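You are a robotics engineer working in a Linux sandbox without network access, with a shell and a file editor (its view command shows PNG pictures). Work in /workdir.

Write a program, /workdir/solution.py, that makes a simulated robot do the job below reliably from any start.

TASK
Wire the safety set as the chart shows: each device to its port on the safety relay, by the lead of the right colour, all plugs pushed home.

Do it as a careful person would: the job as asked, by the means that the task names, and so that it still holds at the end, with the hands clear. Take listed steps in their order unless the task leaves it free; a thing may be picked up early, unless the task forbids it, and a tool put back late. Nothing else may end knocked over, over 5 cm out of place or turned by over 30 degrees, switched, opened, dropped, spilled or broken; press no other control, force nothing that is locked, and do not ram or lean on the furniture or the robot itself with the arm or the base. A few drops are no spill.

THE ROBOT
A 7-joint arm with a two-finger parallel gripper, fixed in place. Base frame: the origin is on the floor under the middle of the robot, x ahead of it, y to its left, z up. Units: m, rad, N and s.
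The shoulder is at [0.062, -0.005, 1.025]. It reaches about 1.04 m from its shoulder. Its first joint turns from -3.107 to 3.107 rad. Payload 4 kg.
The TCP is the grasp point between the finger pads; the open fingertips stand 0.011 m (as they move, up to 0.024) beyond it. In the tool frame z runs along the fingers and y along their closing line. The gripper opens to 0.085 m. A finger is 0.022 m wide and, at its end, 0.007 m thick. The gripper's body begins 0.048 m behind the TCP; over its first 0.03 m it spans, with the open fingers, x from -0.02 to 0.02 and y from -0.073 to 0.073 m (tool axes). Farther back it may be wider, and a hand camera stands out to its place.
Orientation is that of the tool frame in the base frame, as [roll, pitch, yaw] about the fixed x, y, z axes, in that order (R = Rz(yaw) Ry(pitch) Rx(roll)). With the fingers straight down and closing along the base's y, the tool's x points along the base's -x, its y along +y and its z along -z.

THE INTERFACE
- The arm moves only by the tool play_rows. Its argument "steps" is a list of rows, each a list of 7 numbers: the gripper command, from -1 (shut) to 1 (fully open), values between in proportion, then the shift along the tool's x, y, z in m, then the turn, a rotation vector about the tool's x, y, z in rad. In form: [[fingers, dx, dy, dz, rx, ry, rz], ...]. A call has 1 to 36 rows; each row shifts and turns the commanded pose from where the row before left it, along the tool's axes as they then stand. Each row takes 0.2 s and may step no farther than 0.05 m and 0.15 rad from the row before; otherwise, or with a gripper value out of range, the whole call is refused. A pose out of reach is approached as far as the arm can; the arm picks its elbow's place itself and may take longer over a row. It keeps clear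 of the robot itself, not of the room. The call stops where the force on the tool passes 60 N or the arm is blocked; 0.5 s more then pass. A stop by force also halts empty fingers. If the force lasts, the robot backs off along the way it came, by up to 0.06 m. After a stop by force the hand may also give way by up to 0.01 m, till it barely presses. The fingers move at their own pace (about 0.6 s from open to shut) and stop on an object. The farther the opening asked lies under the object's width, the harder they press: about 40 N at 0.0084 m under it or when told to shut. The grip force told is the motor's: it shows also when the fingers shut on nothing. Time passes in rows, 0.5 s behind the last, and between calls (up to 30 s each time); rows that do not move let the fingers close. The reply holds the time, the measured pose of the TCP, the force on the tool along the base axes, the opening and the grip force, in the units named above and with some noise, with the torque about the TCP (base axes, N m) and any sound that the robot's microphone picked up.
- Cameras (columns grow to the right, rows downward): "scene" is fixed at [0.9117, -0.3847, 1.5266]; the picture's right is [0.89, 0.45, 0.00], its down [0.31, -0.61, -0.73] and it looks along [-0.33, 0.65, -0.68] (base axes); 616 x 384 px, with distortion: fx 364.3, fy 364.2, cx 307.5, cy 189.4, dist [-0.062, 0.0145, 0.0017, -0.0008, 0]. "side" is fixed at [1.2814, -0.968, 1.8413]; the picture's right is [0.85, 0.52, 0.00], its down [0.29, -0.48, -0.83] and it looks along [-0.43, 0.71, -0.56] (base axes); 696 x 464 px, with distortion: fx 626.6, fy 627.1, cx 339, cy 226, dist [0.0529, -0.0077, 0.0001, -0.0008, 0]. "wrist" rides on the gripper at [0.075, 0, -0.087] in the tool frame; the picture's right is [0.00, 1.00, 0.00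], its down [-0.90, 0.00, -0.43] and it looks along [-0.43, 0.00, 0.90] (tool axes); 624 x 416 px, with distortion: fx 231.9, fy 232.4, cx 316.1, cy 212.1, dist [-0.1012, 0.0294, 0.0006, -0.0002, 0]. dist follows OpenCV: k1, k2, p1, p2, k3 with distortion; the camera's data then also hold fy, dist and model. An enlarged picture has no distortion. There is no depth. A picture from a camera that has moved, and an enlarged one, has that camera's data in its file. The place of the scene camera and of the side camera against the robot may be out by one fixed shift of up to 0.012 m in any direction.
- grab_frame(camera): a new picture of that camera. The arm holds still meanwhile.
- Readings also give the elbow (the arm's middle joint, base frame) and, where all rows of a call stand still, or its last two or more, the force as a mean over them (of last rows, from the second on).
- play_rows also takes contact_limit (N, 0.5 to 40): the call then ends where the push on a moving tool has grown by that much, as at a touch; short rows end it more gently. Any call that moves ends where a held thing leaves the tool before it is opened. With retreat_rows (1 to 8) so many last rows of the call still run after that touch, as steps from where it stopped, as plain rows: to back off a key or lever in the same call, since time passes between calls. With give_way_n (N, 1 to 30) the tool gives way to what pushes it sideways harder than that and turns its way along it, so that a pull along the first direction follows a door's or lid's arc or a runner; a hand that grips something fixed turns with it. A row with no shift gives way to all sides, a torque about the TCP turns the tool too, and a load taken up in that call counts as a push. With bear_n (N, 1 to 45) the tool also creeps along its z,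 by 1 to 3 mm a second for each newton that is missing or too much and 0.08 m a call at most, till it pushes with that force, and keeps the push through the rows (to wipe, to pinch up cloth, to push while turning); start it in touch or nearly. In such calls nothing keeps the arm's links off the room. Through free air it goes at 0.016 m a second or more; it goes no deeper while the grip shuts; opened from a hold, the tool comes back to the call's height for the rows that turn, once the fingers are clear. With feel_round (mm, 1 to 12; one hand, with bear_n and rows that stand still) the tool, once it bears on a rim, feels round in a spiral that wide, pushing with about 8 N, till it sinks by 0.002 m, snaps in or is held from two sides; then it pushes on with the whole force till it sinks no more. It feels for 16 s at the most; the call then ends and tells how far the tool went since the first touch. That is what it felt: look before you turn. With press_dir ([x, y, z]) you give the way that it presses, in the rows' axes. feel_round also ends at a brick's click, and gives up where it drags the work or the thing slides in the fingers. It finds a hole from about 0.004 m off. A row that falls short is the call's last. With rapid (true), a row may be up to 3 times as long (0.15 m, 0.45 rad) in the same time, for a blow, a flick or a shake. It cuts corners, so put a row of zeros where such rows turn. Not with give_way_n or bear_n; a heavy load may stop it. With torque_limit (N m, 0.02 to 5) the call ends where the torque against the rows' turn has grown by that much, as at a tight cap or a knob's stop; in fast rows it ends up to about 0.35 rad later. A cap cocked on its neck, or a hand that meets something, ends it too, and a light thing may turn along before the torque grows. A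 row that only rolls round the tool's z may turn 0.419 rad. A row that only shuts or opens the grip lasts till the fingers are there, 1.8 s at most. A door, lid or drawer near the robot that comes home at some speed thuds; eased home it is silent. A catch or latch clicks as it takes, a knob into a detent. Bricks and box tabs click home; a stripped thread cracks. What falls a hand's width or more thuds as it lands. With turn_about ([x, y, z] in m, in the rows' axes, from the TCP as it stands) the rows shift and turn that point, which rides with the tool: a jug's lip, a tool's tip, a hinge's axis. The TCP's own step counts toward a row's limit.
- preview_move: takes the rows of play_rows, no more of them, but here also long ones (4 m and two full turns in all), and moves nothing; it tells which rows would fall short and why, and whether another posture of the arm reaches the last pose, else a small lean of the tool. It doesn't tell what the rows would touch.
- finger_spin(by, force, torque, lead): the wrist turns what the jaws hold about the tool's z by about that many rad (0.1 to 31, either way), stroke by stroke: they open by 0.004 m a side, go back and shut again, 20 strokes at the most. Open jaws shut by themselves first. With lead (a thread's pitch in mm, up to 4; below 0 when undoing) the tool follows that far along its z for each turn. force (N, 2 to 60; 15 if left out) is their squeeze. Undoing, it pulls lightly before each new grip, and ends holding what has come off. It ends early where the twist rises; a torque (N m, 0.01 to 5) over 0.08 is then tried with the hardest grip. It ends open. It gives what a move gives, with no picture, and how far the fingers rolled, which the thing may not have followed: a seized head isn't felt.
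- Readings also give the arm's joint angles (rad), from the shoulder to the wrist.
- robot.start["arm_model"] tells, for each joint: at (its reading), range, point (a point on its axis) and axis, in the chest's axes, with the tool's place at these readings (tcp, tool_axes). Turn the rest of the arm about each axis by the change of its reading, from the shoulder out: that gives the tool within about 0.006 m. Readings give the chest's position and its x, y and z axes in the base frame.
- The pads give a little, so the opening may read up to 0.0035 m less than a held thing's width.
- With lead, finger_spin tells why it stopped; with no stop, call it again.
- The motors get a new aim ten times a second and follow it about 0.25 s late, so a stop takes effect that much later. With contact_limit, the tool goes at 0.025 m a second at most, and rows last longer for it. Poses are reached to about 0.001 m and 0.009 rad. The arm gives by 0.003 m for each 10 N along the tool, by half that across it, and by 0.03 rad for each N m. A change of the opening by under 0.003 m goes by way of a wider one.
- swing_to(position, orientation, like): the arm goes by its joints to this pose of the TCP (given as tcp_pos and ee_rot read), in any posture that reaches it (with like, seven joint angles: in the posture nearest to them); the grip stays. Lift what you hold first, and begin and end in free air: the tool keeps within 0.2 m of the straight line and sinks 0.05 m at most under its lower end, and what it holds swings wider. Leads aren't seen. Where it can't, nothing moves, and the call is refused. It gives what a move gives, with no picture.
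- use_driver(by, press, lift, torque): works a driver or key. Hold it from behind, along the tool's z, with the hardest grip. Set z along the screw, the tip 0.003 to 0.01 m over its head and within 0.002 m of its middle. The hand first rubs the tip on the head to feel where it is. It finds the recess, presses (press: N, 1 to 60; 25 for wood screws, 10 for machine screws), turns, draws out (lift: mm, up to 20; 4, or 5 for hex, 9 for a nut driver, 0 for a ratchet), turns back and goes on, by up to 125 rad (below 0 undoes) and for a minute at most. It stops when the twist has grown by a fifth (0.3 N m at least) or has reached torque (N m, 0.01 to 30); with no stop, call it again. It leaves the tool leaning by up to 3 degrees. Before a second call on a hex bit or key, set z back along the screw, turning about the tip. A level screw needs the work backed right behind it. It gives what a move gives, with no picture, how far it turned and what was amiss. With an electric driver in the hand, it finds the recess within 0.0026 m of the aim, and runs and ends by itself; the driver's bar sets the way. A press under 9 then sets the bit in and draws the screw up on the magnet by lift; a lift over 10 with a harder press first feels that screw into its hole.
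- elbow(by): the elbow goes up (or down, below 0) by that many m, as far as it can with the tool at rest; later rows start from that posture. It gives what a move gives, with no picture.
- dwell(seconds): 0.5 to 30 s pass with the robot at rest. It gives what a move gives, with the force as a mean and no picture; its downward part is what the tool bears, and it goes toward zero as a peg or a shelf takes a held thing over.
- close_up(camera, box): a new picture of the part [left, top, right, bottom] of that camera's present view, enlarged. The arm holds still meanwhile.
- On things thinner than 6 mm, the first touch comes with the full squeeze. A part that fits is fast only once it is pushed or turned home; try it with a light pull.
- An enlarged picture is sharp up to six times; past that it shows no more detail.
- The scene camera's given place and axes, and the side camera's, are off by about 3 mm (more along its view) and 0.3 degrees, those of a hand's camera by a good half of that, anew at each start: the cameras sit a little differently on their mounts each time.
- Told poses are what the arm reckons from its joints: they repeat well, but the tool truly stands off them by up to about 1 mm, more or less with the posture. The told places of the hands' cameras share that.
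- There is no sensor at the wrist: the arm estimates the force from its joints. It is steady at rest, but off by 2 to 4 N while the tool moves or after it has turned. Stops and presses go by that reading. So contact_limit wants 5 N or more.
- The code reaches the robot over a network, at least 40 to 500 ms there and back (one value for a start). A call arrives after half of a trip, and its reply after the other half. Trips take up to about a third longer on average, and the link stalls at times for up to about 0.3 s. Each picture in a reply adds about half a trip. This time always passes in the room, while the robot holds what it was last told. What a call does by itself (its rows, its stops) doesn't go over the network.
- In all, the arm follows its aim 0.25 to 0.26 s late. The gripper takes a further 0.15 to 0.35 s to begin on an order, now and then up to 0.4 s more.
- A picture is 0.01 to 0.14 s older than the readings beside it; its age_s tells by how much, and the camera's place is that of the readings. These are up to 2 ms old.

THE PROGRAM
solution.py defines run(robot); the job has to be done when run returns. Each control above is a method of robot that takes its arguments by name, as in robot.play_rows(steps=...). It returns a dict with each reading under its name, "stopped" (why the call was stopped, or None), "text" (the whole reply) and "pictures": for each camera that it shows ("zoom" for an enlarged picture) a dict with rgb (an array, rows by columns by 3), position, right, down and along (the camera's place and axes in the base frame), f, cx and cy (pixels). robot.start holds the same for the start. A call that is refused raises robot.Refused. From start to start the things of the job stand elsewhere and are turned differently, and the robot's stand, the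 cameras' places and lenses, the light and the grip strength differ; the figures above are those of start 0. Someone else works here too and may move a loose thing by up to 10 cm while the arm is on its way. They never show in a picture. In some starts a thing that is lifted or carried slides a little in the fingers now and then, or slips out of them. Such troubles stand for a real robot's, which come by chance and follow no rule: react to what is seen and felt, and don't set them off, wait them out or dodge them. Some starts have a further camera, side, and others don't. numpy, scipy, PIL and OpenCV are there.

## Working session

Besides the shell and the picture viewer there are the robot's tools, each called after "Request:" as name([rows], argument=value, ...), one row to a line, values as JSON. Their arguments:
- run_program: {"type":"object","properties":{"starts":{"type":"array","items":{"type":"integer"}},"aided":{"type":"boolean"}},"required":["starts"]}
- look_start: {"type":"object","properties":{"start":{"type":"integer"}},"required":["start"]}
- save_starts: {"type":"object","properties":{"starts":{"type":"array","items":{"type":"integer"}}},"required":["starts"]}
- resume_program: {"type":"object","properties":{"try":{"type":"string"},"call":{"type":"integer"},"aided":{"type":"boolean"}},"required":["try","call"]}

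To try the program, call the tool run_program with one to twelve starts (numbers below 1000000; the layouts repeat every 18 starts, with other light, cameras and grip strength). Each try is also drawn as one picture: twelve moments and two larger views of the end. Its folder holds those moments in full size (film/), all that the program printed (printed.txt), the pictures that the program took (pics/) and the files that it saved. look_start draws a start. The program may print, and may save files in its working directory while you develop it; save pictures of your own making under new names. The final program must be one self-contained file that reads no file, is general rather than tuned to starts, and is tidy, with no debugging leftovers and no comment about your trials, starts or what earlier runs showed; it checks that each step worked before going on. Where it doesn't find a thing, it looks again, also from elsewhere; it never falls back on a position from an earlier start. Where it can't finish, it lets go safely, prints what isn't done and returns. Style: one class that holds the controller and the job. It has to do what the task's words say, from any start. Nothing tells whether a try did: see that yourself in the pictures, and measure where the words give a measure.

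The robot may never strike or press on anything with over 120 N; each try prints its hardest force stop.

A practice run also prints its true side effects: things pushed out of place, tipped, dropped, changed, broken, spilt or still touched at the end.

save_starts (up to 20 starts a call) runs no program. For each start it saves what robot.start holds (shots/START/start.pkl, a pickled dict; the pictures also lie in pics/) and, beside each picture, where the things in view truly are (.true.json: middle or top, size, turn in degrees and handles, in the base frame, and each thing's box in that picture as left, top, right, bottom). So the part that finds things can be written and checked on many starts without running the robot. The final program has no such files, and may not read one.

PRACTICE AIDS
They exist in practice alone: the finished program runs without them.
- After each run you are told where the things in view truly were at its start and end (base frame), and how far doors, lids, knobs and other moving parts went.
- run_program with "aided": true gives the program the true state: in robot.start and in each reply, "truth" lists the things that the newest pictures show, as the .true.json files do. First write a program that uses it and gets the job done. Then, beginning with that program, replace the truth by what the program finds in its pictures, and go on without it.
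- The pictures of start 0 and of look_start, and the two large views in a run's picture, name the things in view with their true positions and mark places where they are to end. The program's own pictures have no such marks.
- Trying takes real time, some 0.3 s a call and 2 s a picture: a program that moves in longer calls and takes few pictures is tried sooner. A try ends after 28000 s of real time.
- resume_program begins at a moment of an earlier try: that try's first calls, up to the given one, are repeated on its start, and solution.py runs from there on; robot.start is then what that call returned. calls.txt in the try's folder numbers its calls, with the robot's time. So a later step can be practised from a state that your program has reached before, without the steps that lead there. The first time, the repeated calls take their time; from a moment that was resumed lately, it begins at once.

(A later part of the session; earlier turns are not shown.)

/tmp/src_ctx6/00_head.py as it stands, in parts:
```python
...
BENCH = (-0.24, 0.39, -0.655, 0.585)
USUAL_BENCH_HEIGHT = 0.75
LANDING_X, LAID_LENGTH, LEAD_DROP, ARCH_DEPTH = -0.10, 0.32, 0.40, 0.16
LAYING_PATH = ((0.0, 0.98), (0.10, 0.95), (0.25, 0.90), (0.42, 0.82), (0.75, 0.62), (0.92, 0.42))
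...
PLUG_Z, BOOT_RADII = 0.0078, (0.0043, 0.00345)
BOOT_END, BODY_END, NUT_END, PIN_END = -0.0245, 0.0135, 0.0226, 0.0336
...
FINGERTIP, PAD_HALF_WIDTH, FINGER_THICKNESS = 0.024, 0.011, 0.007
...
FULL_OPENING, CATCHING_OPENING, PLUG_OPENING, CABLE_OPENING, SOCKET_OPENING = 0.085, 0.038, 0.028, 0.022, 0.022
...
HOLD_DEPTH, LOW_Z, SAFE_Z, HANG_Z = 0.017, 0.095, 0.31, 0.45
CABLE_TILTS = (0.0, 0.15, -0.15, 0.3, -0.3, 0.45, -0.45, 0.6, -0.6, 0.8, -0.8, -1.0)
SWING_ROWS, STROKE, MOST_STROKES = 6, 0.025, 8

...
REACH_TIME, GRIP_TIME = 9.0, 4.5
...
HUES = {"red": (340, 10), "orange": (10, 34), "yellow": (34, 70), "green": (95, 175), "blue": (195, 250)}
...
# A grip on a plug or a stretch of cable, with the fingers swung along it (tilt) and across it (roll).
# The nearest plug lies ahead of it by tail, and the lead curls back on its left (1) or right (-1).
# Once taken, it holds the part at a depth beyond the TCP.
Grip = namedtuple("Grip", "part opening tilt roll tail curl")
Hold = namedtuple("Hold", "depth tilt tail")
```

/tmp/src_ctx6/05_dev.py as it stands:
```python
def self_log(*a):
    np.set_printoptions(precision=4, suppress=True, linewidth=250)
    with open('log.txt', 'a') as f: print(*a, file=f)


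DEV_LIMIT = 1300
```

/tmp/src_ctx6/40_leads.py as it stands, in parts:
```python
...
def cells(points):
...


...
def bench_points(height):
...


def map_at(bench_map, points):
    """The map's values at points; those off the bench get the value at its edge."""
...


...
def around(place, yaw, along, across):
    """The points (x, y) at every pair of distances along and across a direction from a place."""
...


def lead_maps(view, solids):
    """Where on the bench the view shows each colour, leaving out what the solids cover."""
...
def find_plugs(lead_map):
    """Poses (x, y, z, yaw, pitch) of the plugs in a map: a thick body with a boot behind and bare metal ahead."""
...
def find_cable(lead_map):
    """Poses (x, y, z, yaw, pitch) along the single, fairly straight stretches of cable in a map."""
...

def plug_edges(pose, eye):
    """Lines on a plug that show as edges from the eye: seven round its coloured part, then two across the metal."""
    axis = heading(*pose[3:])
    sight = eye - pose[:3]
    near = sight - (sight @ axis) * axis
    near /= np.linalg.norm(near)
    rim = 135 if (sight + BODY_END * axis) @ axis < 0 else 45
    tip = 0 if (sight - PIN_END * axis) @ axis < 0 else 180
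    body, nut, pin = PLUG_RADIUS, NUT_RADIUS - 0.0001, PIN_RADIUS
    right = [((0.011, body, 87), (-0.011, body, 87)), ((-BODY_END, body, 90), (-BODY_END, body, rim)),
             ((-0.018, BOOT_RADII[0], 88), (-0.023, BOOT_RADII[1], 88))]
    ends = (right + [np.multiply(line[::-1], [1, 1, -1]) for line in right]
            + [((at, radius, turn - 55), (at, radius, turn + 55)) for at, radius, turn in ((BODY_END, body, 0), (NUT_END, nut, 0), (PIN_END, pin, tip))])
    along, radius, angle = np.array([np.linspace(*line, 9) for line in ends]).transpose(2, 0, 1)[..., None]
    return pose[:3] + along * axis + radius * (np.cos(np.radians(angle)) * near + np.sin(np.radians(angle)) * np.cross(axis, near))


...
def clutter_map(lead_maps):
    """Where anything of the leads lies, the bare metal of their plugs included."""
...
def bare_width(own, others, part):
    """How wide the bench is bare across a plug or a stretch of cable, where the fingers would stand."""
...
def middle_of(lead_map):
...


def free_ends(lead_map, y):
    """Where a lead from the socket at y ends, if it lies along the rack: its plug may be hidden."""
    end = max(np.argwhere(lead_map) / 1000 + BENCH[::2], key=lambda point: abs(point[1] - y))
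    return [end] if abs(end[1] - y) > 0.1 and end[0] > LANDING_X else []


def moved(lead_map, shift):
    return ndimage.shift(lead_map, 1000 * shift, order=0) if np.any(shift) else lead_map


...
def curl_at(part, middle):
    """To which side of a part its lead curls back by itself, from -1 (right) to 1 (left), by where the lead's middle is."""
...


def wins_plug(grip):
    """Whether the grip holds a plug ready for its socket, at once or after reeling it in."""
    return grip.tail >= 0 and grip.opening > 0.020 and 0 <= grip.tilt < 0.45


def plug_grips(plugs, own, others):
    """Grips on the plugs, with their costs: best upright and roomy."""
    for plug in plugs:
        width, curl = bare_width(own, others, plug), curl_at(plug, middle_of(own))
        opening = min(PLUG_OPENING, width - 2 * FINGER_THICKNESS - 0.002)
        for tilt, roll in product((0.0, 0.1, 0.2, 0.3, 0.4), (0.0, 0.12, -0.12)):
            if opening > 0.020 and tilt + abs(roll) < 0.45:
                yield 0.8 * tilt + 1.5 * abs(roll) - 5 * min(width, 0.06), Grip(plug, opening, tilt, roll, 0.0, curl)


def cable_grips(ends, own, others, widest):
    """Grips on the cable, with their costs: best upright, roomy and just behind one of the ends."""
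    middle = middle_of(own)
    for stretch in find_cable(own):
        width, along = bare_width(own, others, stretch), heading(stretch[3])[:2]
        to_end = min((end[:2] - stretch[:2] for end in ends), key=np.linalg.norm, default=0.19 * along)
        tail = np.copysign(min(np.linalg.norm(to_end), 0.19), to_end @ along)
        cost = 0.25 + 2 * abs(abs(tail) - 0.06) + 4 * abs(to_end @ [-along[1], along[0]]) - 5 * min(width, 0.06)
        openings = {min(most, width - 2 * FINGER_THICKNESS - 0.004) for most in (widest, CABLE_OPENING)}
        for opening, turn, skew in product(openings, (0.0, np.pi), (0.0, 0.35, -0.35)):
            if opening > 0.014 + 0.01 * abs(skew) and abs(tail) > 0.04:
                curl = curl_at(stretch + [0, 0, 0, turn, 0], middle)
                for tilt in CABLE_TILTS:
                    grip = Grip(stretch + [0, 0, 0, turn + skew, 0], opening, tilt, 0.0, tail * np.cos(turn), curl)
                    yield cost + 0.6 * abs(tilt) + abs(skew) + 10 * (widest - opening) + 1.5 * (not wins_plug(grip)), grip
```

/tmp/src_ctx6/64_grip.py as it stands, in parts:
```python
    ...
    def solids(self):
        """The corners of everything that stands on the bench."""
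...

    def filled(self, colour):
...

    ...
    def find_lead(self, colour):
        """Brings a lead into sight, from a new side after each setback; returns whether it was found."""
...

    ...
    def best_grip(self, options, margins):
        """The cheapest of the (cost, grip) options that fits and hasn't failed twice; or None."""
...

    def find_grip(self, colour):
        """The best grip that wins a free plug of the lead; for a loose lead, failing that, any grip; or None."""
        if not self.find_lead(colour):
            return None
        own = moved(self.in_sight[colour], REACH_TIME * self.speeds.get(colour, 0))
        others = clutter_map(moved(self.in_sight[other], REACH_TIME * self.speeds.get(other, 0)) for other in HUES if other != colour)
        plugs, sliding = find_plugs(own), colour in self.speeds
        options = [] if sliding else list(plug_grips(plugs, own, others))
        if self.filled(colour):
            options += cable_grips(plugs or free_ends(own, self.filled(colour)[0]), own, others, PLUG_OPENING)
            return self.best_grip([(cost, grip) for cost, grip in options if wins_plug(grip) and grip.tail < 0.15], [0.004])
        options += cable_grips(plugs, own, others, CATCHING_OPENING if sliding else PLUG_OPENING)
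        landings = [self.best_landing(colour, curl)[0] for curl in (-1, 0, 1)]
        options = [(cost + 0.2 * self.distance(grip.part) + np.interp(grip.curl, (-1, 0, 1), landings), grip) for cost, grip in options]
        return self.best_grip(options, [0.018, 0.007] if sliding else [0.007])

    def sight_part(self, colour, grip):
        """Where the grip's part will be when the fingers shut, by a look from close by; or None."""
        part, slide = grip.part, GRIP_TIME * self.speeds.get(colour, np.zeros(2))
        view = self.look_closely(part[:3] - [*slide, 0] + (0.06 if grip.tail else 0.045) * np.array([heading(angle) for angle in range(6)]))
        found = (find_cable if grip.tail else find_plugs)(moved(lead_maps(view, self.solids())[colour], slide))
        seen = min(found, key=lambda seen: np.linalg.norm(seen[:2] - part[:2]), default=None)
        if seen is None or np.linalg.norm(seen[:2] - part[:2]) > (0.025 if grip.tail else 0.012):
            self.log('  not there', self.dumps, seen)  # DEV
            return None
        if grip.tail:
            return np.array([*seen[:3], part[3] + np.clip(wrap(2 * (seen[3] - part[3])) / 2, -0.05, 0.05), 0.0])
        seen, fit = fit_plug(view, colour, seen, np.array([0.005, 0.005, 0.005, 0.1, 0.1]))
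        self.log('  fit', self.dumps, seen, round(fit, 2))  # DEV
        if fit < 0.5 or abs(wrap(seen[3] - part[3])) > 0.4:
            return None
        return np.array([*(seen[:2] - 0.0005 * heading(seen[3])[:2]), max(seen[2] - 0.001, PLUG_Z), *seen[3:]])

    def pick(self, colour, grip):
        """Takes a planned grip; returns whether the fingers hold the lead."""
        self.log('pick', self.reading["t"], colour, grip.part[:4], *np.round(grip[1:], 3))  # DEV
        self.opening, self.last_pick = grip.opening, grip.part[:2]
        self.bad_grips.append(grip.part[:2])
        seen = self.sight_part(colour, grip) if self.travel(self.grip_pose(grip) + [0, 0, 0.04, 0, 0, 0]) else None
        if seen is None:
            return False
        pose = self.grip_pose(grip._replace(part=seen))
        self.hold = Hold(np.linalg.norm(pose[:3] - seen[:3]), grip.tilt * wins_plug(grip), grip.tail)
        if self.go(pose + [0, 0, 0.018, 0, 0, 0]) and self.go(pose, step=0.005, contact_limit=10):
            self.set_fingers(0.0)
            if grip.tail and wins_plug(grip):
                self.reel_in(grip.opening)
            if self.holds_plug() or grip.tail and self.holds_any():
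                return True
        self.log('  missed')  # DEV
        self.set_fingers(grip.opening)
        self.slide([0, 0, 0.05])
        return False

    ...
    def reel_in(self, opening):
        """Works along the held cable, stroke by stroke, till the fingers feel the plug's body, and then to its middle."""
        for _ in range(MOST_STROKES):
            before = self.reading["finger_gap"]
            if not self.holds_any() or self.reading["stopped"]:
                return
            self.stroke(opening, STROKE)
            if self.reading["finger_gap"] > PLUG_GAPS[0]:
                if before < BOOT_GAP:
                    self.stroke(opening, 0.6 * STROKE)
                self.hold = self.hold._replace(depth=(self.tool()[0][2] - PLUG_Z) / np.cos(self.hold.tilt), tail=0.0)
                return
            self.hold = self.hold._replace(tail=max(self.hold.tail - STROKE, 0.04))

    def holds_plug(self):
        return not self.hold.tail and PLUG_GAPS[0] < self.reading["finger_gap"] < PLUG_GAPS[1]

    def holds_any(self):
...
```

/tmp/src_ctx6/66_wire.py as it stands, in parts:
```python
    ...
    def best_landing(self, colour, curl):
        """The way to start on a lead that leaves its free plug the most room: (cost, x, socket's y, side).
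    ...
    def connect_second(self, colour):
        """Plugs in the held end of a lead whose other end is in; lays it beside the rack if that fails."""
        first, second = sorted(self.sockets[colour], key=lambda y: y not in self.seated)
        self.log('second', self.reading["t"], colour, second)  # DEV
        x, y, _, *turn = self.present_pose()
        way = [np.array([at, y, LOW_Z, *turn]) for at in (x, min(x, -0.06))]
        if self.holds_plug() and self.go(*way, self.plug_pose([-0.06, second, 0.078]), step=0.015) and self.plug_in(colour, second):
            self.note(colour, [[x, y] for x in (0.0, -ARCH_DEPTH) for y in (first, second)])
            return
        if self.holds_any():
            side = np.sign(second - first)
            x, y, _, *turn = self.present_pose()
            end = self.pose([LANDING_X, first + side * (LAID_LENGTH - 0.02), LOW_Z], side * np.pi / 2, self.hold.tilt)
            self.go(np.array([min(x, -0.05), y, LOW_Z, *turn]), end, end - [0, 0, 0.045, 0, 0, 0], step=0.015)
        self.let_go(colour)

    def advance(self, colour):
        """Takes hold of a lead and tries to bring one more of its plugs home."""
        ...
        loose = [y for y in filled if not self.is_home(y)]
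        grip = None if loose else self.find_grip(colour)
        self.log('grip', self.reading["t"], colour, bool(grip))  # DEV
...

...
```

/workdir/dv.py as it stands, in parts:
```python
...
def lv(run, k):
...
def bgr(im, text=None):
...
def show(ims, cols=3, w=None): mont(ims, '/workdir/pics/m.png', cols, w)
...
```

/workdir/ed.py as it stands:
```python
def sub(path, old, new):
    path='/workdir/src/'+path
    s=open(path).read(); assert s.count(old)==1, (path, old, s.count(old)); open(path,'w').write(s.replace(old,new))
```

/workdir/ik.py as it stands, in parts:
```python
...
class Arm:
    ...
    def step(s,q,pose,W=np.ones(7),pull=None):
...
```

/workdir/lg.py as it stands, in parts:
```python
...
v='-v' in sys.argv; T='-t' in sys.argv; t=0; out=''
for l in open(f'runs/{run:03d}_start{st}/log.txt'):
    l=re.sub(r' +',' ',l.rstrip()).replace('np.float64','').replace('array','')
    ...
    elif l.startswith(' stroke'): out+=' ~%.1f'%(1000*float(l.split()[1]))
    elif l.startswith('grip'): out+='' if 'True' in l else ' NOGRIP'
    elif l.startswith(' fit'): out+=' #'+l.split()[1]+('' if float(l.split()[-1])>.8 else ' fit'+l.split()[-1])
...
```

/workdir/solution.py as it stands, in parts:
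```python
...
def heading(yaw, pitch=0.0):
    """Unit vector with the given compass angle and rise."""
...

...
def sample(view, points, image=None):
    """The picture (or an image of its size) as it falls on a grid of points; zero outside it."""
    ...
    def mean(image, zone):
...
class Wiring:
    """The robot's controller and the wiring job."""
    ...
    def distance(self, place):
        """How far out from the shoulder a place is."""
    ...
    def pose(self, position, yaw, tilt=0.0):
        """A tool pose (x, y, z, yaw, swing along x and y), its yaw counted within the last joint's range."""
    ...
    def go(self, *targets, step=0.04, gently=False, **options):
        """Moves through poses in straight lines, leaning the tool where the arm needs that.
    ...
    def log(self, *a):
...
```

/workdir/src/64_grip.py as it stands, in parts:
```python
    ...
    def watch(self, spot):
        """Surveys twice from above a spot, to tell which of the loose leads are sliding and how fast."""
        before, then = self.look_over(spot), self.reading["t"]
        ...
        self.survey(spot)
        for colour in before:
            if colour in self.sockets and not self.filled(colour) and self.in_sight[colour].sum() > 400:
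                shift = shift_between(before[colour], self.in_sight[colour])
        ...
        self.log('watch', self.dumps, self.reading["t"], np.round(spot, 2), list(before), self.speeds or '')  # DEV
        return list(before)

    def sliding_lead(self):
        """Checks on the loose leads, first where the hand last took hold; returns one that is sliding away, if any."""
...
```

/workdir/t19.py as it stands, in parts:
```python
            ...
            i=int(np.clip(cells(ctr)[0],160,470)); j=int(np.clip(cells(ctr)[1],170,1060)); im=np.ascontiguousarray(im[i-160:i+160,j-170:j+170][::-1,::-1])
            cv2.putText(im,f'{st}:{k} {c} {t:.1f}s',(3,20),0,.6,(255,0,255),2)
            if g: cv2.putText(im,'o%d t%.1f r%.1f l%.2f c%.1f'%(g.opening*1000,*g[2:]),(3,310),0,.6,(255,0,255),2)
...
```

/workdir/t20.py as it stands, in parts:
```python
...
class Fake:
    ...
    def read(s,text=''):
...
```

```bash
cd /workdir && cat > /tmp/e.py <<'EOF'
import sys; sys.path.insert(0,'/workdir')
from ed import sub
sub('40_leads.py','''def plug_edges(pose, eye):''','''def follow_cable(lead_map, plug):
    """Follows the cable from a plug for up to half its length: (place, yaw towards the plug, length to its middle)."""
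    soft = cv2.GaussianBlur(lead_map.astype(np.float32), (0, 0), 2.0)
    place, yaw, turns = plug[:2] + BOOT_END * heading(plug[3])[:2], plug[3], np.linspace(-0.7, 0.7, 15)
    for length in np.arange(-BOOT_END, HALF_LEAD, 0.005):
        yield place, yaw, length
        scores = map_at(soft, around(place, yaw + turns, [-0.005, -0.008, -0.012], [0.0])).mean(1) - 0.15 * np.abs(turns)
        if scores.max() < 0.12:
            return
        yaw += turns[scores.argmax()]
        place = place - 0.005 * heading(yaw)[:2]


def plug_edges(pose, eye):''')
s=open('src/40_leads.py').read()
a=s.index('def free_ends'); b=s.index('def moved')
s=s[:a]+'''def free_ends(lead_map, y):
    """Where a lead from the socket at y ends, as a plug's pose, if it lies along the rack: its plug may be hidden."""
    points = np.argwhere(lead_map) / 1000 + BENCH[::2]
    end = points[np.abs(points[:, 1] - y).argmax()]
    outwards = end - points[np.linalg.norm(points - end, axis=1) < 0.03].mean(0)
    return [np.array([*end, PLUG_Z, np.arctan2(*outwards[::-1]), 0.0])] if abs(end[1] - y) > 0.1 and end[0] > LANDING_X else []


'''+s[b:]
a=s.index('def wins_plug')
s=s[:a]+'''def plug_grips(plugs, own, others):
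    """Grips on the plugs, with their costs: best upright and roomy."""
    for plug in plugs:
        width, curl = bare_width(own, others, plug), curl_at(plug, middle_of(own))
        opening = min(PLUG_OPENING, width - 2 * FINGER_THICKNESS - 0.002)
        for tilt, roll in product(PLUG_TILTS, (0.0, 0.12, -0.12)):
            if opening > LEAST_PLUG_OPENING and tilt + abs(roll) < 0.45:
                yield 0.8 * tilt + 1.5 * abs(roll) - 5 * min(width, 0.06), Grip(plug, opening, tilt, roll, 0.0, curl)


def cable_grips(plugs, own, others, widest, tilts):
    """Grips on the cable, with their costs: best upright, roomy and just behind one of the plugs."""
    trails = [(length, place, yaw, plug[3]) for plug in plugs for place, yaw, length in follow_cable(own, plug)]
    for stretch in find_cable(own):
        width = bare_width(own, others, stretch)
        length, _, yaw, plug_yaw = min((step for step in trails if np.linalg.norm(step[1] - stretch[:2]) < 0.005),
                                       key=lambda step: step[0], default=(HALF_LEAD, None, 0.0, 0.0))
        tail = np.copysign(length, np.cos(yaw - stretch[3]))
        cost = 0.25 + 2 * abs(length - 0.06) + 0.1 * abs(plug_yaw - yaw) - 5 * min(width, 0.06)
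        openings = {min(most, width - 2 * FINGER_THICKNESS - 0.004) for most in (widest, CABLE_OPENING)}
        for opening, turn, skew, tilt in product(openings, (0.0, np.pi), (0.0, 0.35, -0.35), tilts):
            if opening > 0.014 + 0.01 * abs(skew) and length > 0.04:
                grip = Grip(stretch + [0, 0, 0, turn + skew, 0], opening, tilt, 0.0, tail * np.cos(turn), 0.0)
                yield cost + 0.6 * abs(tilt) + abs(skew) + 10 * (widest - opening), grip
'''
open('src/40_leads.py','w').write(s)
sub('00_head.py','''LANDING_X, LAID_LENGTH, LEAD_DROP, ARCH_DEPTH = -0.10, 0.32, 0.40, 0.16''','''LANDING_X, LAID_LENGTH, LEAD_DROP, HALF_LEAD, ARCH_DEPTH = -0.10, 0.32, 0.40, 0.19, 0.16''')
sub('00_head.py','''CABLE_TILTS = (''','''PLUG_TILTS, LEAST_PLUG_OPENING = (0.0, 0.1, 0.2, 0.3, 0.4), 0.020
CABLE_TILTS = (''')
sub('00_head.py','= 6, 0.025, 8','= 6, 0.025, 12')
sub('00_head.py','''# The nearest plug lies ahead of it by tail, and the lead curls back on its left (1) or right (-1).''','''# Along the cable, the nearest plug lies ahead of it by tail. The lead curls back on a plug's left (1) or right (-1).''')
s=open('src/64_grip.py').read()
a=s.index('    def find_grip'); b=s.index('    def sight_part')
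s=s[:a]+'''    def find_grip(self, colour):
        """The best grip on a free plug of the lead or, failing that, on its cable; or None."""
        if not self.find_lead(colour):
            return None
        own = moved(self.in_sight[colour], REACH_TIME * self.speeds.get(colour, 0))
        others = clutter_map(moved(self.in_sight[other], REACH_TIME * self.speeds.get(other, 0)) for other in HUES if other != colour)
        plugs = find_plugs(own)
        if colour in self.speeds:
            options = cable_grips(plugs, own, others, CATCHING_OPENING, CABLE_TILTS)
            return self.best_grip([(cost + 0.2 * self.distance(grip.part), grip) for cost, grip in options], [0.018, 0.007])
        if self.filled(colour):
            options = cable_grips(plugs or free_ends(own, self.filled(colour)[0]), own, others, PLUG_OPENING, PLUG_TILTS)
            options = [(cost, grip) for cost, grip in options if 0 < grip.tail < 0.15 and grip.opening > LEAST_PLUG_OPENING]
            return self.best_grip([*plug_grips(plugs, own, others), *options], [0.004])
        options = [(cost + self.best_landing(colour, grip.curl)[0], grip) for cost, grip in plug_grips(plugs, own, others)]
        options += [(cost + 3, grip) for cost, grip in cable_grips(plugs, own, others, PLUG_OPENING, CABLE_TILTS)]
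        return self.best_grip([(cost + 0.2 * self.distance(grip.part), grip) for cost, grip in options], [0.007])

'''+s[b:]
open('src/64_grip.py','w').write(s)
sub('64_grip.py','''        self.hold = Hold(np.linalg.norm(pose[:3] - seen[:3]), grip.tilt * wins_plug(grip), grip.tail)''','''        to_park = grip.tail and not self.filled(colour)
        self.hold = Hold(np.linalg.norm(pose[:3] - seen[:3]), 0.0 if to_park else grip.tilt, grip.tail)''')
sub('64_grip.py','''            if grip.tail and wins_plug(grip):
                self.reel_in(grip.opening)
            if self.holds_plug() or grip.tail and self.holds_any():''','''            if grip.tail and not to_park:
                self.reel_in(grip.opening)
            if self.holds_any() if to_park else self.holds_plug():''')
sub('64_grip.py','''                return
            self.hold = self.hold._replace(tail=max(self.hold.tail - STROKE, 0.04))
''','''                return
''')
sub('66_wire.py','''        if self.holds_plug() and self.go(*way, self.plug_pose''','''        if self.go(*way, self.plug_pose''')
sub('05_dev.py','1300','2200')
EOF
python3 /tmp/e.py && ./build.sh && grep -n "wins_plug" solution.py; cat > t22.py <<'EOF'
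# draws cable traces
from dv import *
ims=[]
for run,st in eval(sys.argv[1]):
    k=None
    for l in open(f'runs/{run:03d}_start{st}/log.txt'):
        if l.startswith('watch'): k=int(l.split()[1])
        if l.startswith('pick') and float(l.split()[-2])!=0:
            c=l.split()[2]; v=lv((run,st),k); w=Wiring.__new__(Wiring); w.seated=v['seated']; w.chart=v['chart']
            w.sockets=dict(yellow=(.036,.212),blue=(-.036,.142),red=(.072,-.142),orange=(0.,-.21),green=(-.072,-.278))
            m=lead_maps(v,w.solids())[c]; im=bgr(sample(v,bench_points(0.006))); px=lambda p:tuple(np.round(cells(p)[::-1]).astype(int).tolist())
            P=find_plugs(m) or (free_ends(m,w.filled(c)[0]) if w.filled(c) else [])
            for p,col in zip(P,((255,0,255),(255,255,0),(0,0,0))):
                for q,_,_ in follow_cable(m,p): cv2.circle(im,px(q),2,col,-1)
            ctr=middle_of(m); i=int(np.clip(cells(ctr)[0],140,490)); j=int(np.clip(cells(ctr)[1],170,1060)); im=np.ascontiguousarray(im[i-140:i+140,j-170:j+170][::-1,::-1])
            cv2.putText(im,f'{st}:{k} {c}',(3,20),0,.6,(255,0,255),2); ims.append(im)
print(len(ims)); show(ims[:32],8,240)
EOF
python3 t22.py "[(23,36),(23,38),(23,39),(23,44)]"
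```

```text
21
```

View /workdir/pics/m.png

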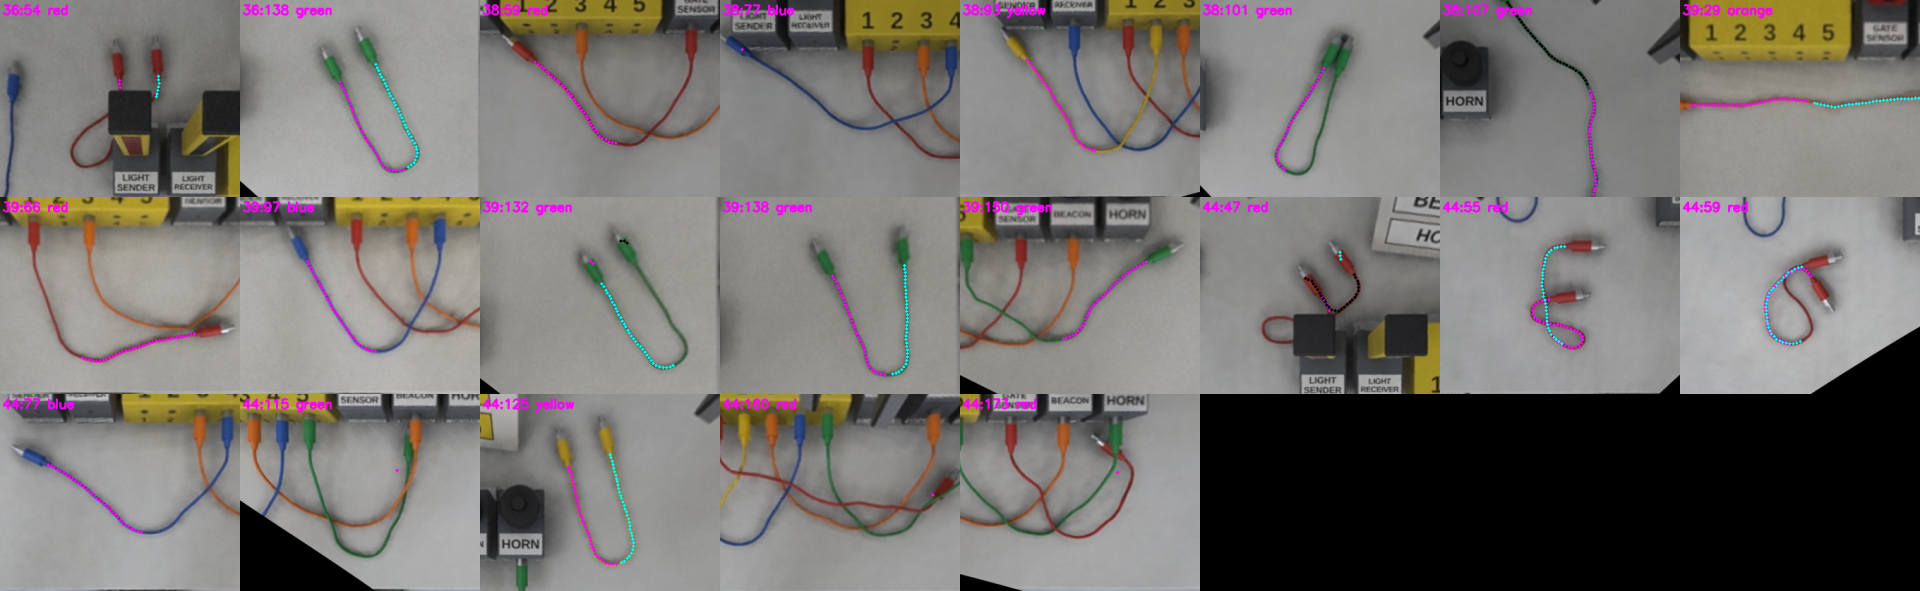

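```bash
cd /workdir && cat > /tmp/e.py <<'EOF'
import sys; sys.path.insert(0,'/workdir')
from ed import sub
s=open('src/40_leads.py').read()
a=s.index('def follow_cable'); b=s.index('def plug_edges')
s=s[:a]+'''def follow_cable(lead_map, place, yaw):
    """The trail of a cable from the boot of a plug that faces yaw: steps of (length to the plug, place, yaw towards it)."""
    soft = cv2.GaussianBlur(lead_map.astype(np.float32), (0, 0), 2.0)
    turns, trail = np.linspace(-0.7, 0.7, 15), []
    for length in np.arange(-BOOT_END, LEAD_LENGTH + BOOT_END, 0.005):
        trail.append((length, place, yaw))
        scores = map_at(soft, around(place, yaw + turns, [-0.005, -0.008, -0.012], [0.0])).mean(1) - 0.15 * np.abs(turns)
        if scores.max() < 0.12:
            break
        yaw += turns[scores.argmax()]
        place = place - 0.005 * heading(yaw)[:2]
    return trail


def to_other_plug(trail):
    return [(LEAD_LENGTH - length, place, yaw + np.pi) for length, place, yaw in trail]


def loose_trail(lead_map, plugs):
    """The trails of a loose lead to both its plugs, followed from those that are seen."""
    trail = [step for plug in plugs for step in follow_cable(lead_map, plug[:2] + BOOT_END * heading(plug[3])[:2], plug[3])]
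    return trail + to_other_plug(trail)


def tethered_trail(lead_map, y):
    """The trail of a lead to its free plug, followed from the socket at y; empty if it runs over the bench's edge."""
    points = np.argwhere(lead_map) / 1000 + BENCH[::2]
    trail = follow_cable(lead_map, points[np.linalg.norm(points - [BOOT_END - NUT_END, y], axis=1).argmin()], 0.0)
    return to_other_plug(trail) if trail[-1][1][0] > BENCH[0] + 0.018 else []


'''+s[b:]
a=s.index('def free_ends'); b=s.index('def moved')
s=s[:a]+s[b:]
open('src/40_leads.py','w').write(s)
sub('40_leads.py','''def cable_grips(plugs, own, others, widest, tilts):
    """Grips on the cable, with their costs: best upright, roomy and just behind one of the plugs."""
    trails = [(length, place, yaw, plug[3]) for plug in plugs for place, yaw, length in follow_cable(own, plug)]
''','''def cable_grips(trail, own, others, widest, tilts):
    """Grips on the cable, with their costs: best upright, roomy and just behind a plug that the trail leads to."""
''')
sub('40_leads.py','''        length, _, yaw, plug_yaw = min((step for step in trails if np.linalg.norm(step[1] - stretch[:2]) < 0.005),
                                       key=lambda step: step[0], default=(HALF_LEAD, None, 0.0, 0.0))
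''','''        steps = [(length, yaw) for length, place, yaw in trail if np.linalg.norm(place - stretch[:2]) < 0.005]
        length, yaw = min(steps, default=(LEAD_LENGTH / 2, 0.0))
''')
sub('40_leads.py',' + 0.1 * abs(plug_yaw - yaw) -',' -')
sub('00_head.py','''LANDING_X, LAID_LENGTH, LEAD_DROP, HALF_LEAD, ARCH_DEPTH = -0.10, 0.32, 0.40, 0.19, 0.16''','''LANDING_X, LEAD_LENGTH, LAID_LENGTH, LEAD_DROP, ARCH_DEPTH = -0.10, 0.384, 0.32, 0.40, 0.16''')
sub('64_grip.py','cable_grips(plugs, own, others, CATCHING_OPENING','cable_grips(loose_trail(own, plugs), own, others, CATCHING_OPENING')
sub('64_grip.py','cable_grips(plugs or free_ends(own, self.filled(colour)[0]), own','cable_grips(tethered_trail(own, self.filled(colour)[0]), own')
sub('64_grip.py','cable_grips(plugs, own, others, PLUG_OPENING, CABLE','cable_grips(loose_trail(own, plugs), own, others, PLUG_OPENING, CABLE')
sub('66_wire.py','''        grip = None if loose else self.find_grip(colour)''','''        grip = None if loose or filled and len(self.bad_grips) > 2 else self.find_grip(colour)''')
s=open('t22.py').read()
s=s.replace("P=find_plugs(m) or (free_ends(m,w.filled(c)[0]) if w.filled(c) else [])","P=tethered_trail(m,w.filled(c)[0]) if w.filled(c) else loose_trail(m,find_plugs(m))")
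s=s.replace("for p,col in zip(P,((255,0,255),(255,255,0),(0,0,0))):\n                for q,_,_ in follow_cable(m,p): cv2.circle(im,px(q),2,col,-1)","for L,q,_ in sorted(P,key=lambda s:-s[0]): cv2.circle(im,px(q),2,(255,0,255) if L<.08 else (255,255,0) if L<.15 else (0,0,0),-1)")
s=s.replace("if l.startswith('pick') and float(l.split()[-2])!=0:","if l.startswith('grip'):").replace("            m=lead_maps","            if not w.filled(c): continue\n            m=lead_maps").replace("ims[:32],8,240","ims[:60],10,190")
open('t22.py','w').write(s)
EOF
python3 /tmp/e.py && ./build.sh && python3 t22.py "[(23,36),(23,38),(23,39),(23,44),(22,22),(22,23),(22,24),(22,25),(22,28)]"
```

```text
Traceback (most recent call last):
  File "/workdir/t22.py", line 13, in <module>
    P=tethered_trail(m,w.filled(c)[0]) if w.filled(c) else loose_trail(m,find_plugs(m))
      ~~~~~~~~~~~~~~^^^^^^^^^^^^^^^^^^
  File "/workdir/solution.py", line 437, in tethered_trail
    trail = follow_cable(lead_map, points[np.linalg.norm(points - [BOOT_END - NUT_END, y], axis=1).argmin()], 0.0)
                                          ~~~~~~~~~~~~~~~~~~~~~~~~~~~~~~~~~~~~~~~~~~~~~~~~~~~~~~~~~~~~~~~^^
ValueError: attempt to get argmin of an empty sequence
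```

View /workdir/pics/m.png

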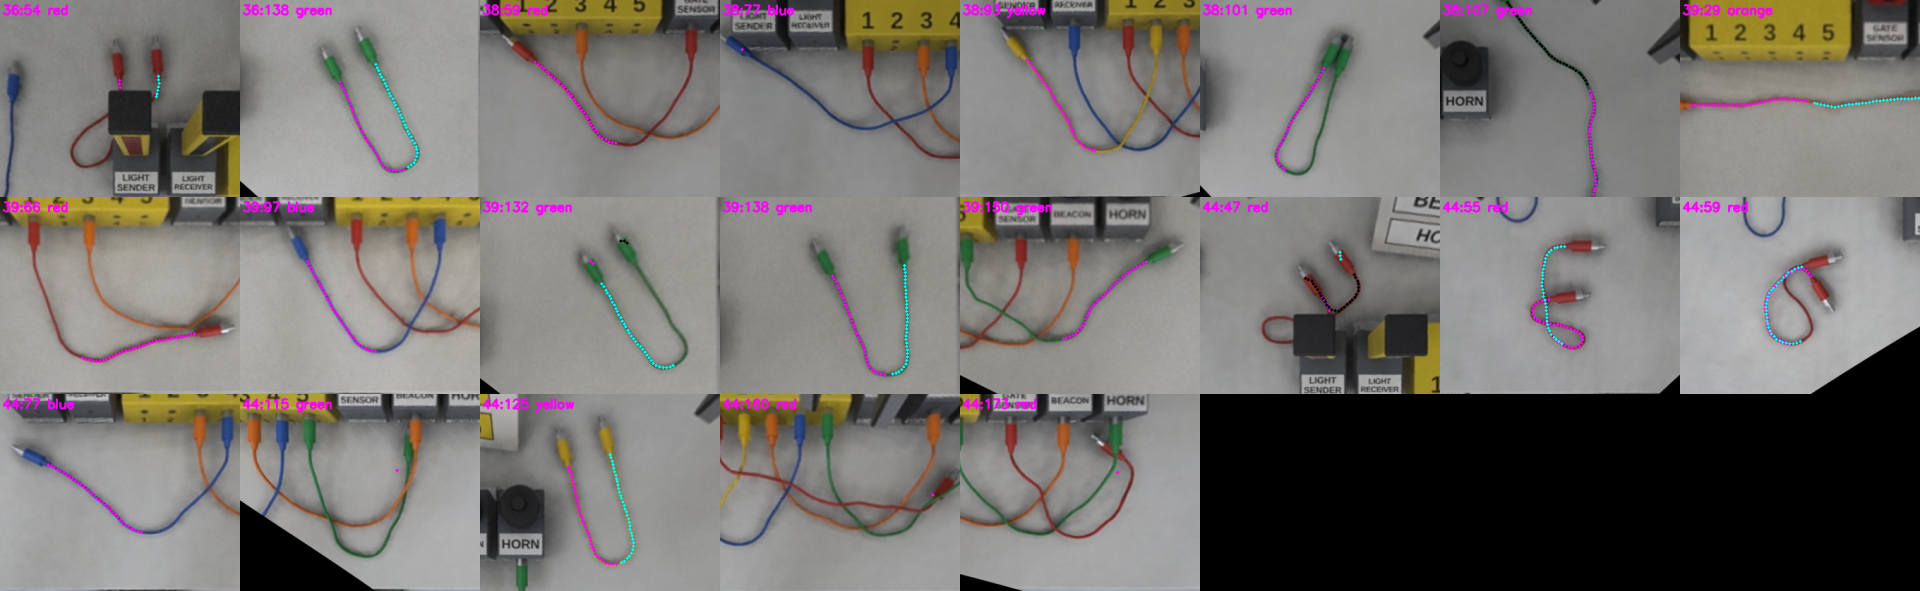

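```bash
cd /workdir && cat > /tmp/e.py <<'EOF'
import sys; sys.path.insert(0,'/workdir')
from ed import sub
sub('62_find.py','''        for colour in before:
            if colour in self.sockets and not self.filled(colour) and self.in_sight[colour].sum() > 400:''','''        seen = [colour for colour in before if self.in_sight[colour].sum() > 400]
        for colour in seen:
            if not self.filled(colour):''')
sub('62_find.py','''        return list(before)

    def sliding''','''        return seen

    def sliding''')
sub('62_find.py','''to tell which of the loose leads are sliding and how fast."""''','''to tell which loose leads are sliding and how fast; returns those seen."""''')
s=open('t22.py').read()
s=s.replace("            P=teth","            if not m.any(): continue\n            P=teth")
open('t22.py','w').write(s)
EOF
python3 /tmp/e.py && ./build.sh && python3 t22.py "[(23,36),(23,38),(23,39),(23,44),(22,22),(22,23),(22,24),(22,25),(22,28)]"
```

```text
Traceback (most recent call last):
  File "/tmp/e.py", line 3, in <module>
    sub('62_find.py','''        for colour in before:
    ~~~^^^^^^^^^^^^^^^^^^^^^^^^^^^^^^^^^^^^^^^^^^^^^^
  File "/workdir/ed.py", line 3, in sub
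    s=open(path).read(); assert s.count(old)==1, (path, old, s.count(old)); open(path,'w').write(s.replace(old,new))
                                ^^^^^^^^^^^^^^^
AssertionError: ('/workdir/src/62_find.py', '        for colour in before:\n            if colour in self.sockets and not self.filled(colour) and self.in_sight[colour].sum() > 400:', 0)
```

View /workdir/pics/m.png

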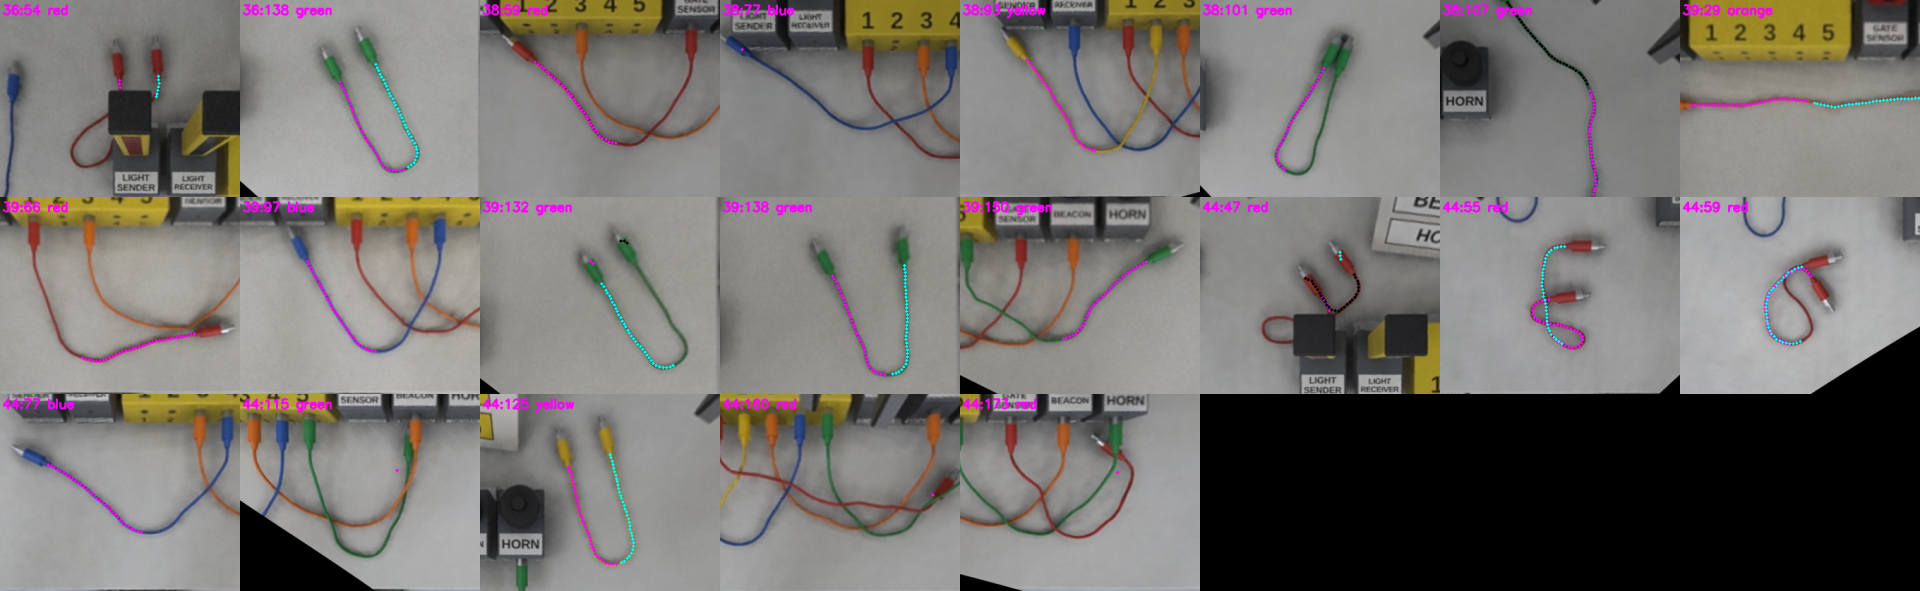

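```bash
cd /workdir && sed -i "s/'62_find.py'/'64_grip.py'/" /tmp/e.py && python3 /tmp/e.py && ./build.sh && python3 t22.py "[(23,36),(23,38),(23,39),(23,44),(22,22),(22,23),(22,24),(22,25),(22,28)]"
```

```text
81
```

View /workdir/pics/m.png

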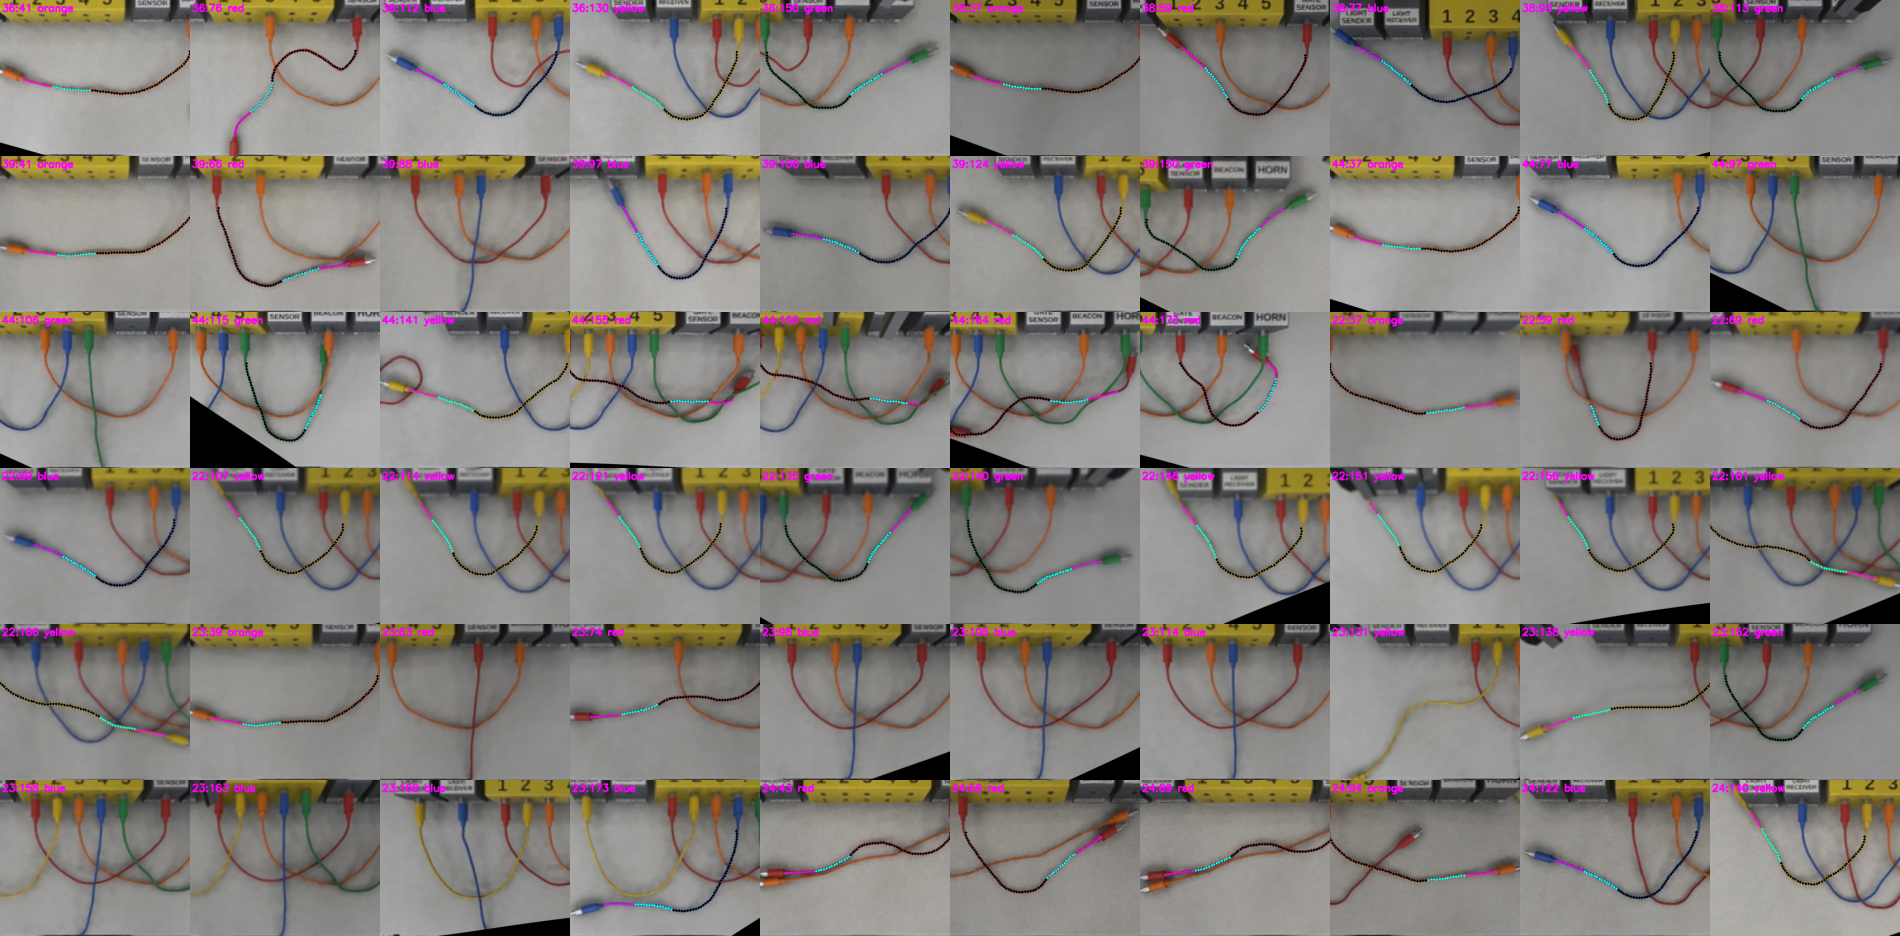

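```bash
cd /workdir && for s in 36 39; do grep -E "^rack|^touch|  held|  push|  inspect" runs/023_start$s/log.txt | sed 's/  */ /g' | awk '/held/{printf "\n%s",$0;next}{printf " |%s",$0}' | cut -c1-260 | head -16; echo; done
```

```text
 |rack 5 [ 0.2 1.2 -9.5] -0.0003 mount [-0. -0. -0.] [0.1 0.1 0. 0. 0. ] |touch -0.00447811079012659 |rack 22 [3. 0.9 0. ] 0.0011 mount [-0.9 1. 5. ] [0.3 0.3 0.3 0.4 0.3 0.2 0.2 0.2 0.4 0.4 0.3 0.2 0.3 0.2 0.2 0.5 0.5 0.9 0.1 0.1 0.1 0.3]
 held 31 [ 0.3 -0.3 1.1 -7.9 1. ] 1.0 socket [-0. 0.3 -0.3] | push orange -0.21 short 1.0 True | inspect 32 orange -0.21 [-0. -0.1 0.2 6.2 4.6] 0.97
 held 43 [ 3.3 -0.2 -2.1 5.2 176.8] 0.86 socket [0. 0.7 0. ] | push orange 0.0 short 9.3 False
 held 44 [ 1.2 -0.2 1. -1.6 10.7] 1.0 socket [0. 0.5 0.3] | push orange 0.0 short 0.0 True | inspect 45 orange 0.0 [ 0.3 0.2 0.6 4.9 -34.4] 1.0
 held 66 [ 0.3 -0.7 0.6 -8.8 11.9] 1.0 socket [0. 0. 0.2] | push red -0.142 short -0.1 True | inspect 67 red -0.142 [ -0.1 -0.2 0.5 -0.2 -20.4] 1.0
 held 78 [ 4.1 -0.7 -2.2 8.2 167.6] 0.83 socket [0. 0.5 0.5] | push red 0.072 short 8.6 False
 held 79 [ 1.6 -0.4 1.1 -2.1 0.1] 1.0 socket [0. 0.5 0.3] | push red 0.072 short 0.1 True | inspect 80 red 0.072 [ 0.2 0.4 0.4 -1.2 -5.3] 0.95
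 held 91 [ -3.9 -0.6 3.4 -2.6 -83.4] 1.0 socket False | push blue -0.036 short 6.6 False
 held 92 [ -4. -0.5 3.5 -2.6 -80.4] 0.97 socket False | push blue -0.036 short 4.0 True
 held 93 [ -3.9 -0.4 2.9 -1.6 -90.7] 0.97 socket False | push blue -0.036 short 14.6 False
 held 104 [ 0.2 -0.6 2.2 -9.4 -84.1] 1.0 socket [0. 0.3 0. ] | push blue -0.036 short 0.2 True | inspect 105 blue -0.036 [ 0.1 0.1 0.5 4.2 -40.6] 1.0
 held 114 [ 1.3 -0.5 0.8 2.6 19.9] 1.0 socket [ 0. 0.5 -0. ] | push blue 0.142 short 0.0 True | inspect 115 blue 0.142 [ 0.4 0.5 0.3 -13.9 -2.6] 1.0
 held 124 [-0.3 -0.9 0.4 -6.8 13.7] 1.0 socket [0. 0.2 0.2] | push yellow 0.036 short -0.3 True | inspect 125 yellow 0.036 [0.4 0.6 0.2 2. 4.3] 0.95
 held 132 [ 1.1 -0.8 1.4 0.2 11.9] 1.0 socket [0. 0.5 0.3] | push yellow 0.212 short -0.1 True | inspect 133 yellow 0.212 [ 0.1 0.6 0.2 -13.8 -0.6] 1.0
 held 146 [ 1.3 -0.5 1.2 2.6 14.6] 1.0 socket [0. 0.2 0.2] | push green -0.072 short -0.1 True | inspect 147 green -0.072 [ -0.2 -0.3 0.2 -4.6 -10.5] 0.98
 held 152 [-1.1 -0.6 0.5 -6.2 19.2] 1.0 socket [ 0. -0. -0.3] | push green -0.278 short 0.3 True | inspect 153 green -0.278 [-0.3 0. 0.1 -1.7 -6.1] 0.97 | inspect 154 yellow 0.212 [ 0.9 0.7 -0.2 -5.3 28.1] 0.86 | inspect 154 blue 0.142 [ 1. 0.1 -0.5 5.4 65.8] 

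 |rack 5 [ 5. 0.1 -10.8] -0.0016 mount [-0. 0. 0.] [0.1 0.1 0.1 0.1 0.1] |touch 0.0016276805047961349 |rack 22 [-1.4 1.5 -0. ] 0.0015 mount [ 0.6 1.6 -2.1] [0.2 0.2 0.2 0.1 0.2 0.1 0.4 0.1 0.1 0.1 0.1 0.2 0.2 0.2 0.2 0.1 0.1 0.1 0.2 0.2 0.1 0.1]
 held 31 [ 0.9 1.2 -1.2 -2.9 30.8] 0.98 socket [ 0. -0. 0.] | push orange -0.21 short -0.5 True | inspect 32 orange -0.21 [ 0.8 -0.2 -0. -1.8 -4.7] 1.0
 held 43 [-0.8 1.1 -0.3 4.5 -2.2] 0.98 socket [ 0. 0. -0.] | push orange 0.0 short -0.7 True | inspect 44 orange 0.0 [ 0.5 0.2 0.4 8.2 -45.7] 0.94
 held 55 [ 1. 0.9 0.4 3.3 13. ] 0.92 socket [ 0. 0. -0.7] | push red 0.072 short 2.9 False
 held 56 [ 1. 1. -0.5 -1.1 41.3] 0.94 socket [ 0. 0. -0.8] | push red 0.072 short -0.8 True | inspect 57 red 0.072 [ 1. 0.2 -0.1 -1.7 -10.8] 0.97
 held 68 [ 5.2 1.1 -0.1 -13. 7.8] 0.94 socket [ 0. -0. 0.2] | push red -0.142 short -1.4 True | inspect 69 red -0.142 [ 0.8 -0.1 -0. -1.7 10.1] 0.97
 held 80 [ 0.2 1. -0.4 -4.1 17.5] 1.0 socket [0. 0. 0.3] | push blue -0.036 short -1.4 True | inspect 81 blue -0.036 [ 1. 0.1 -0.4 -2. 13.6] 1.0
 held 89 [ 0.4 1.1 -0.4 -4.1 15.5] 1.0 socket [ 0. -0. 0.2] | push blue -0.036 short -1.2 True | inspect 90 blue -0.036 [ 0.8 0.1 -0.3 0.2 -15.3] 0.98
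 held 99 [ 15.2 1.1 1.5 -5.2 -398.1] 0.71 socket False
 held 108 [-1.7 0.8 -1.5 3.9 -6. ] 0.98 socket [0. 0. 0.2] | push blue 0.142 short -1.1 True | inspect 109 blue 0.142 [ 0.4 -0.1 0.2 -6.1 2.8] 1.0
 held 118 [-0.4 1.2 0.4 -5. 3.4] 1.0 socket [0. 0. 0.5] | push yellow 0.036 short -0.6 True | inspect 119 yellow 0.036 [ 0.6 -0.1 -0.2 1.1 12.1] 0.95
 held 126 [-0.5 0.9 0.7 7. 7. ] 1.0 socket [ 0. -0.3 0.5] | push yellow 0.212 short -1.2 True | inspect 127 yellow 0.212 [ 0.7 0.3 0.3 -4.6 -25.3] 0.97
 held 146 [-0.4 1.1 0. 6.5 37.2] 1.0 socket [ 0. 0. -0.3] | push green -0.072 short -0.6 True | inspect 147 green -0.072 [ 0.5 -0.2 0.2 -3.5 -10.3] 0.97
 held 152 [ 7. 1. -1.8 -12.6 50.3] 0.97 socket [ 0. 0.3 -0. ] | push green -0.278 short -1.3 True | inspect 153 green -0.278 [ 0.4 0. -0. 3.5 -6.6] 0.98 | inspect 154 yellow 0.212 [ 1.2 0.5 -0.3 -9.6 40.2] 0.89 | inspect 154 blue 0.142 [ 0.9 -0.1 -0. -0.9 -22.
```

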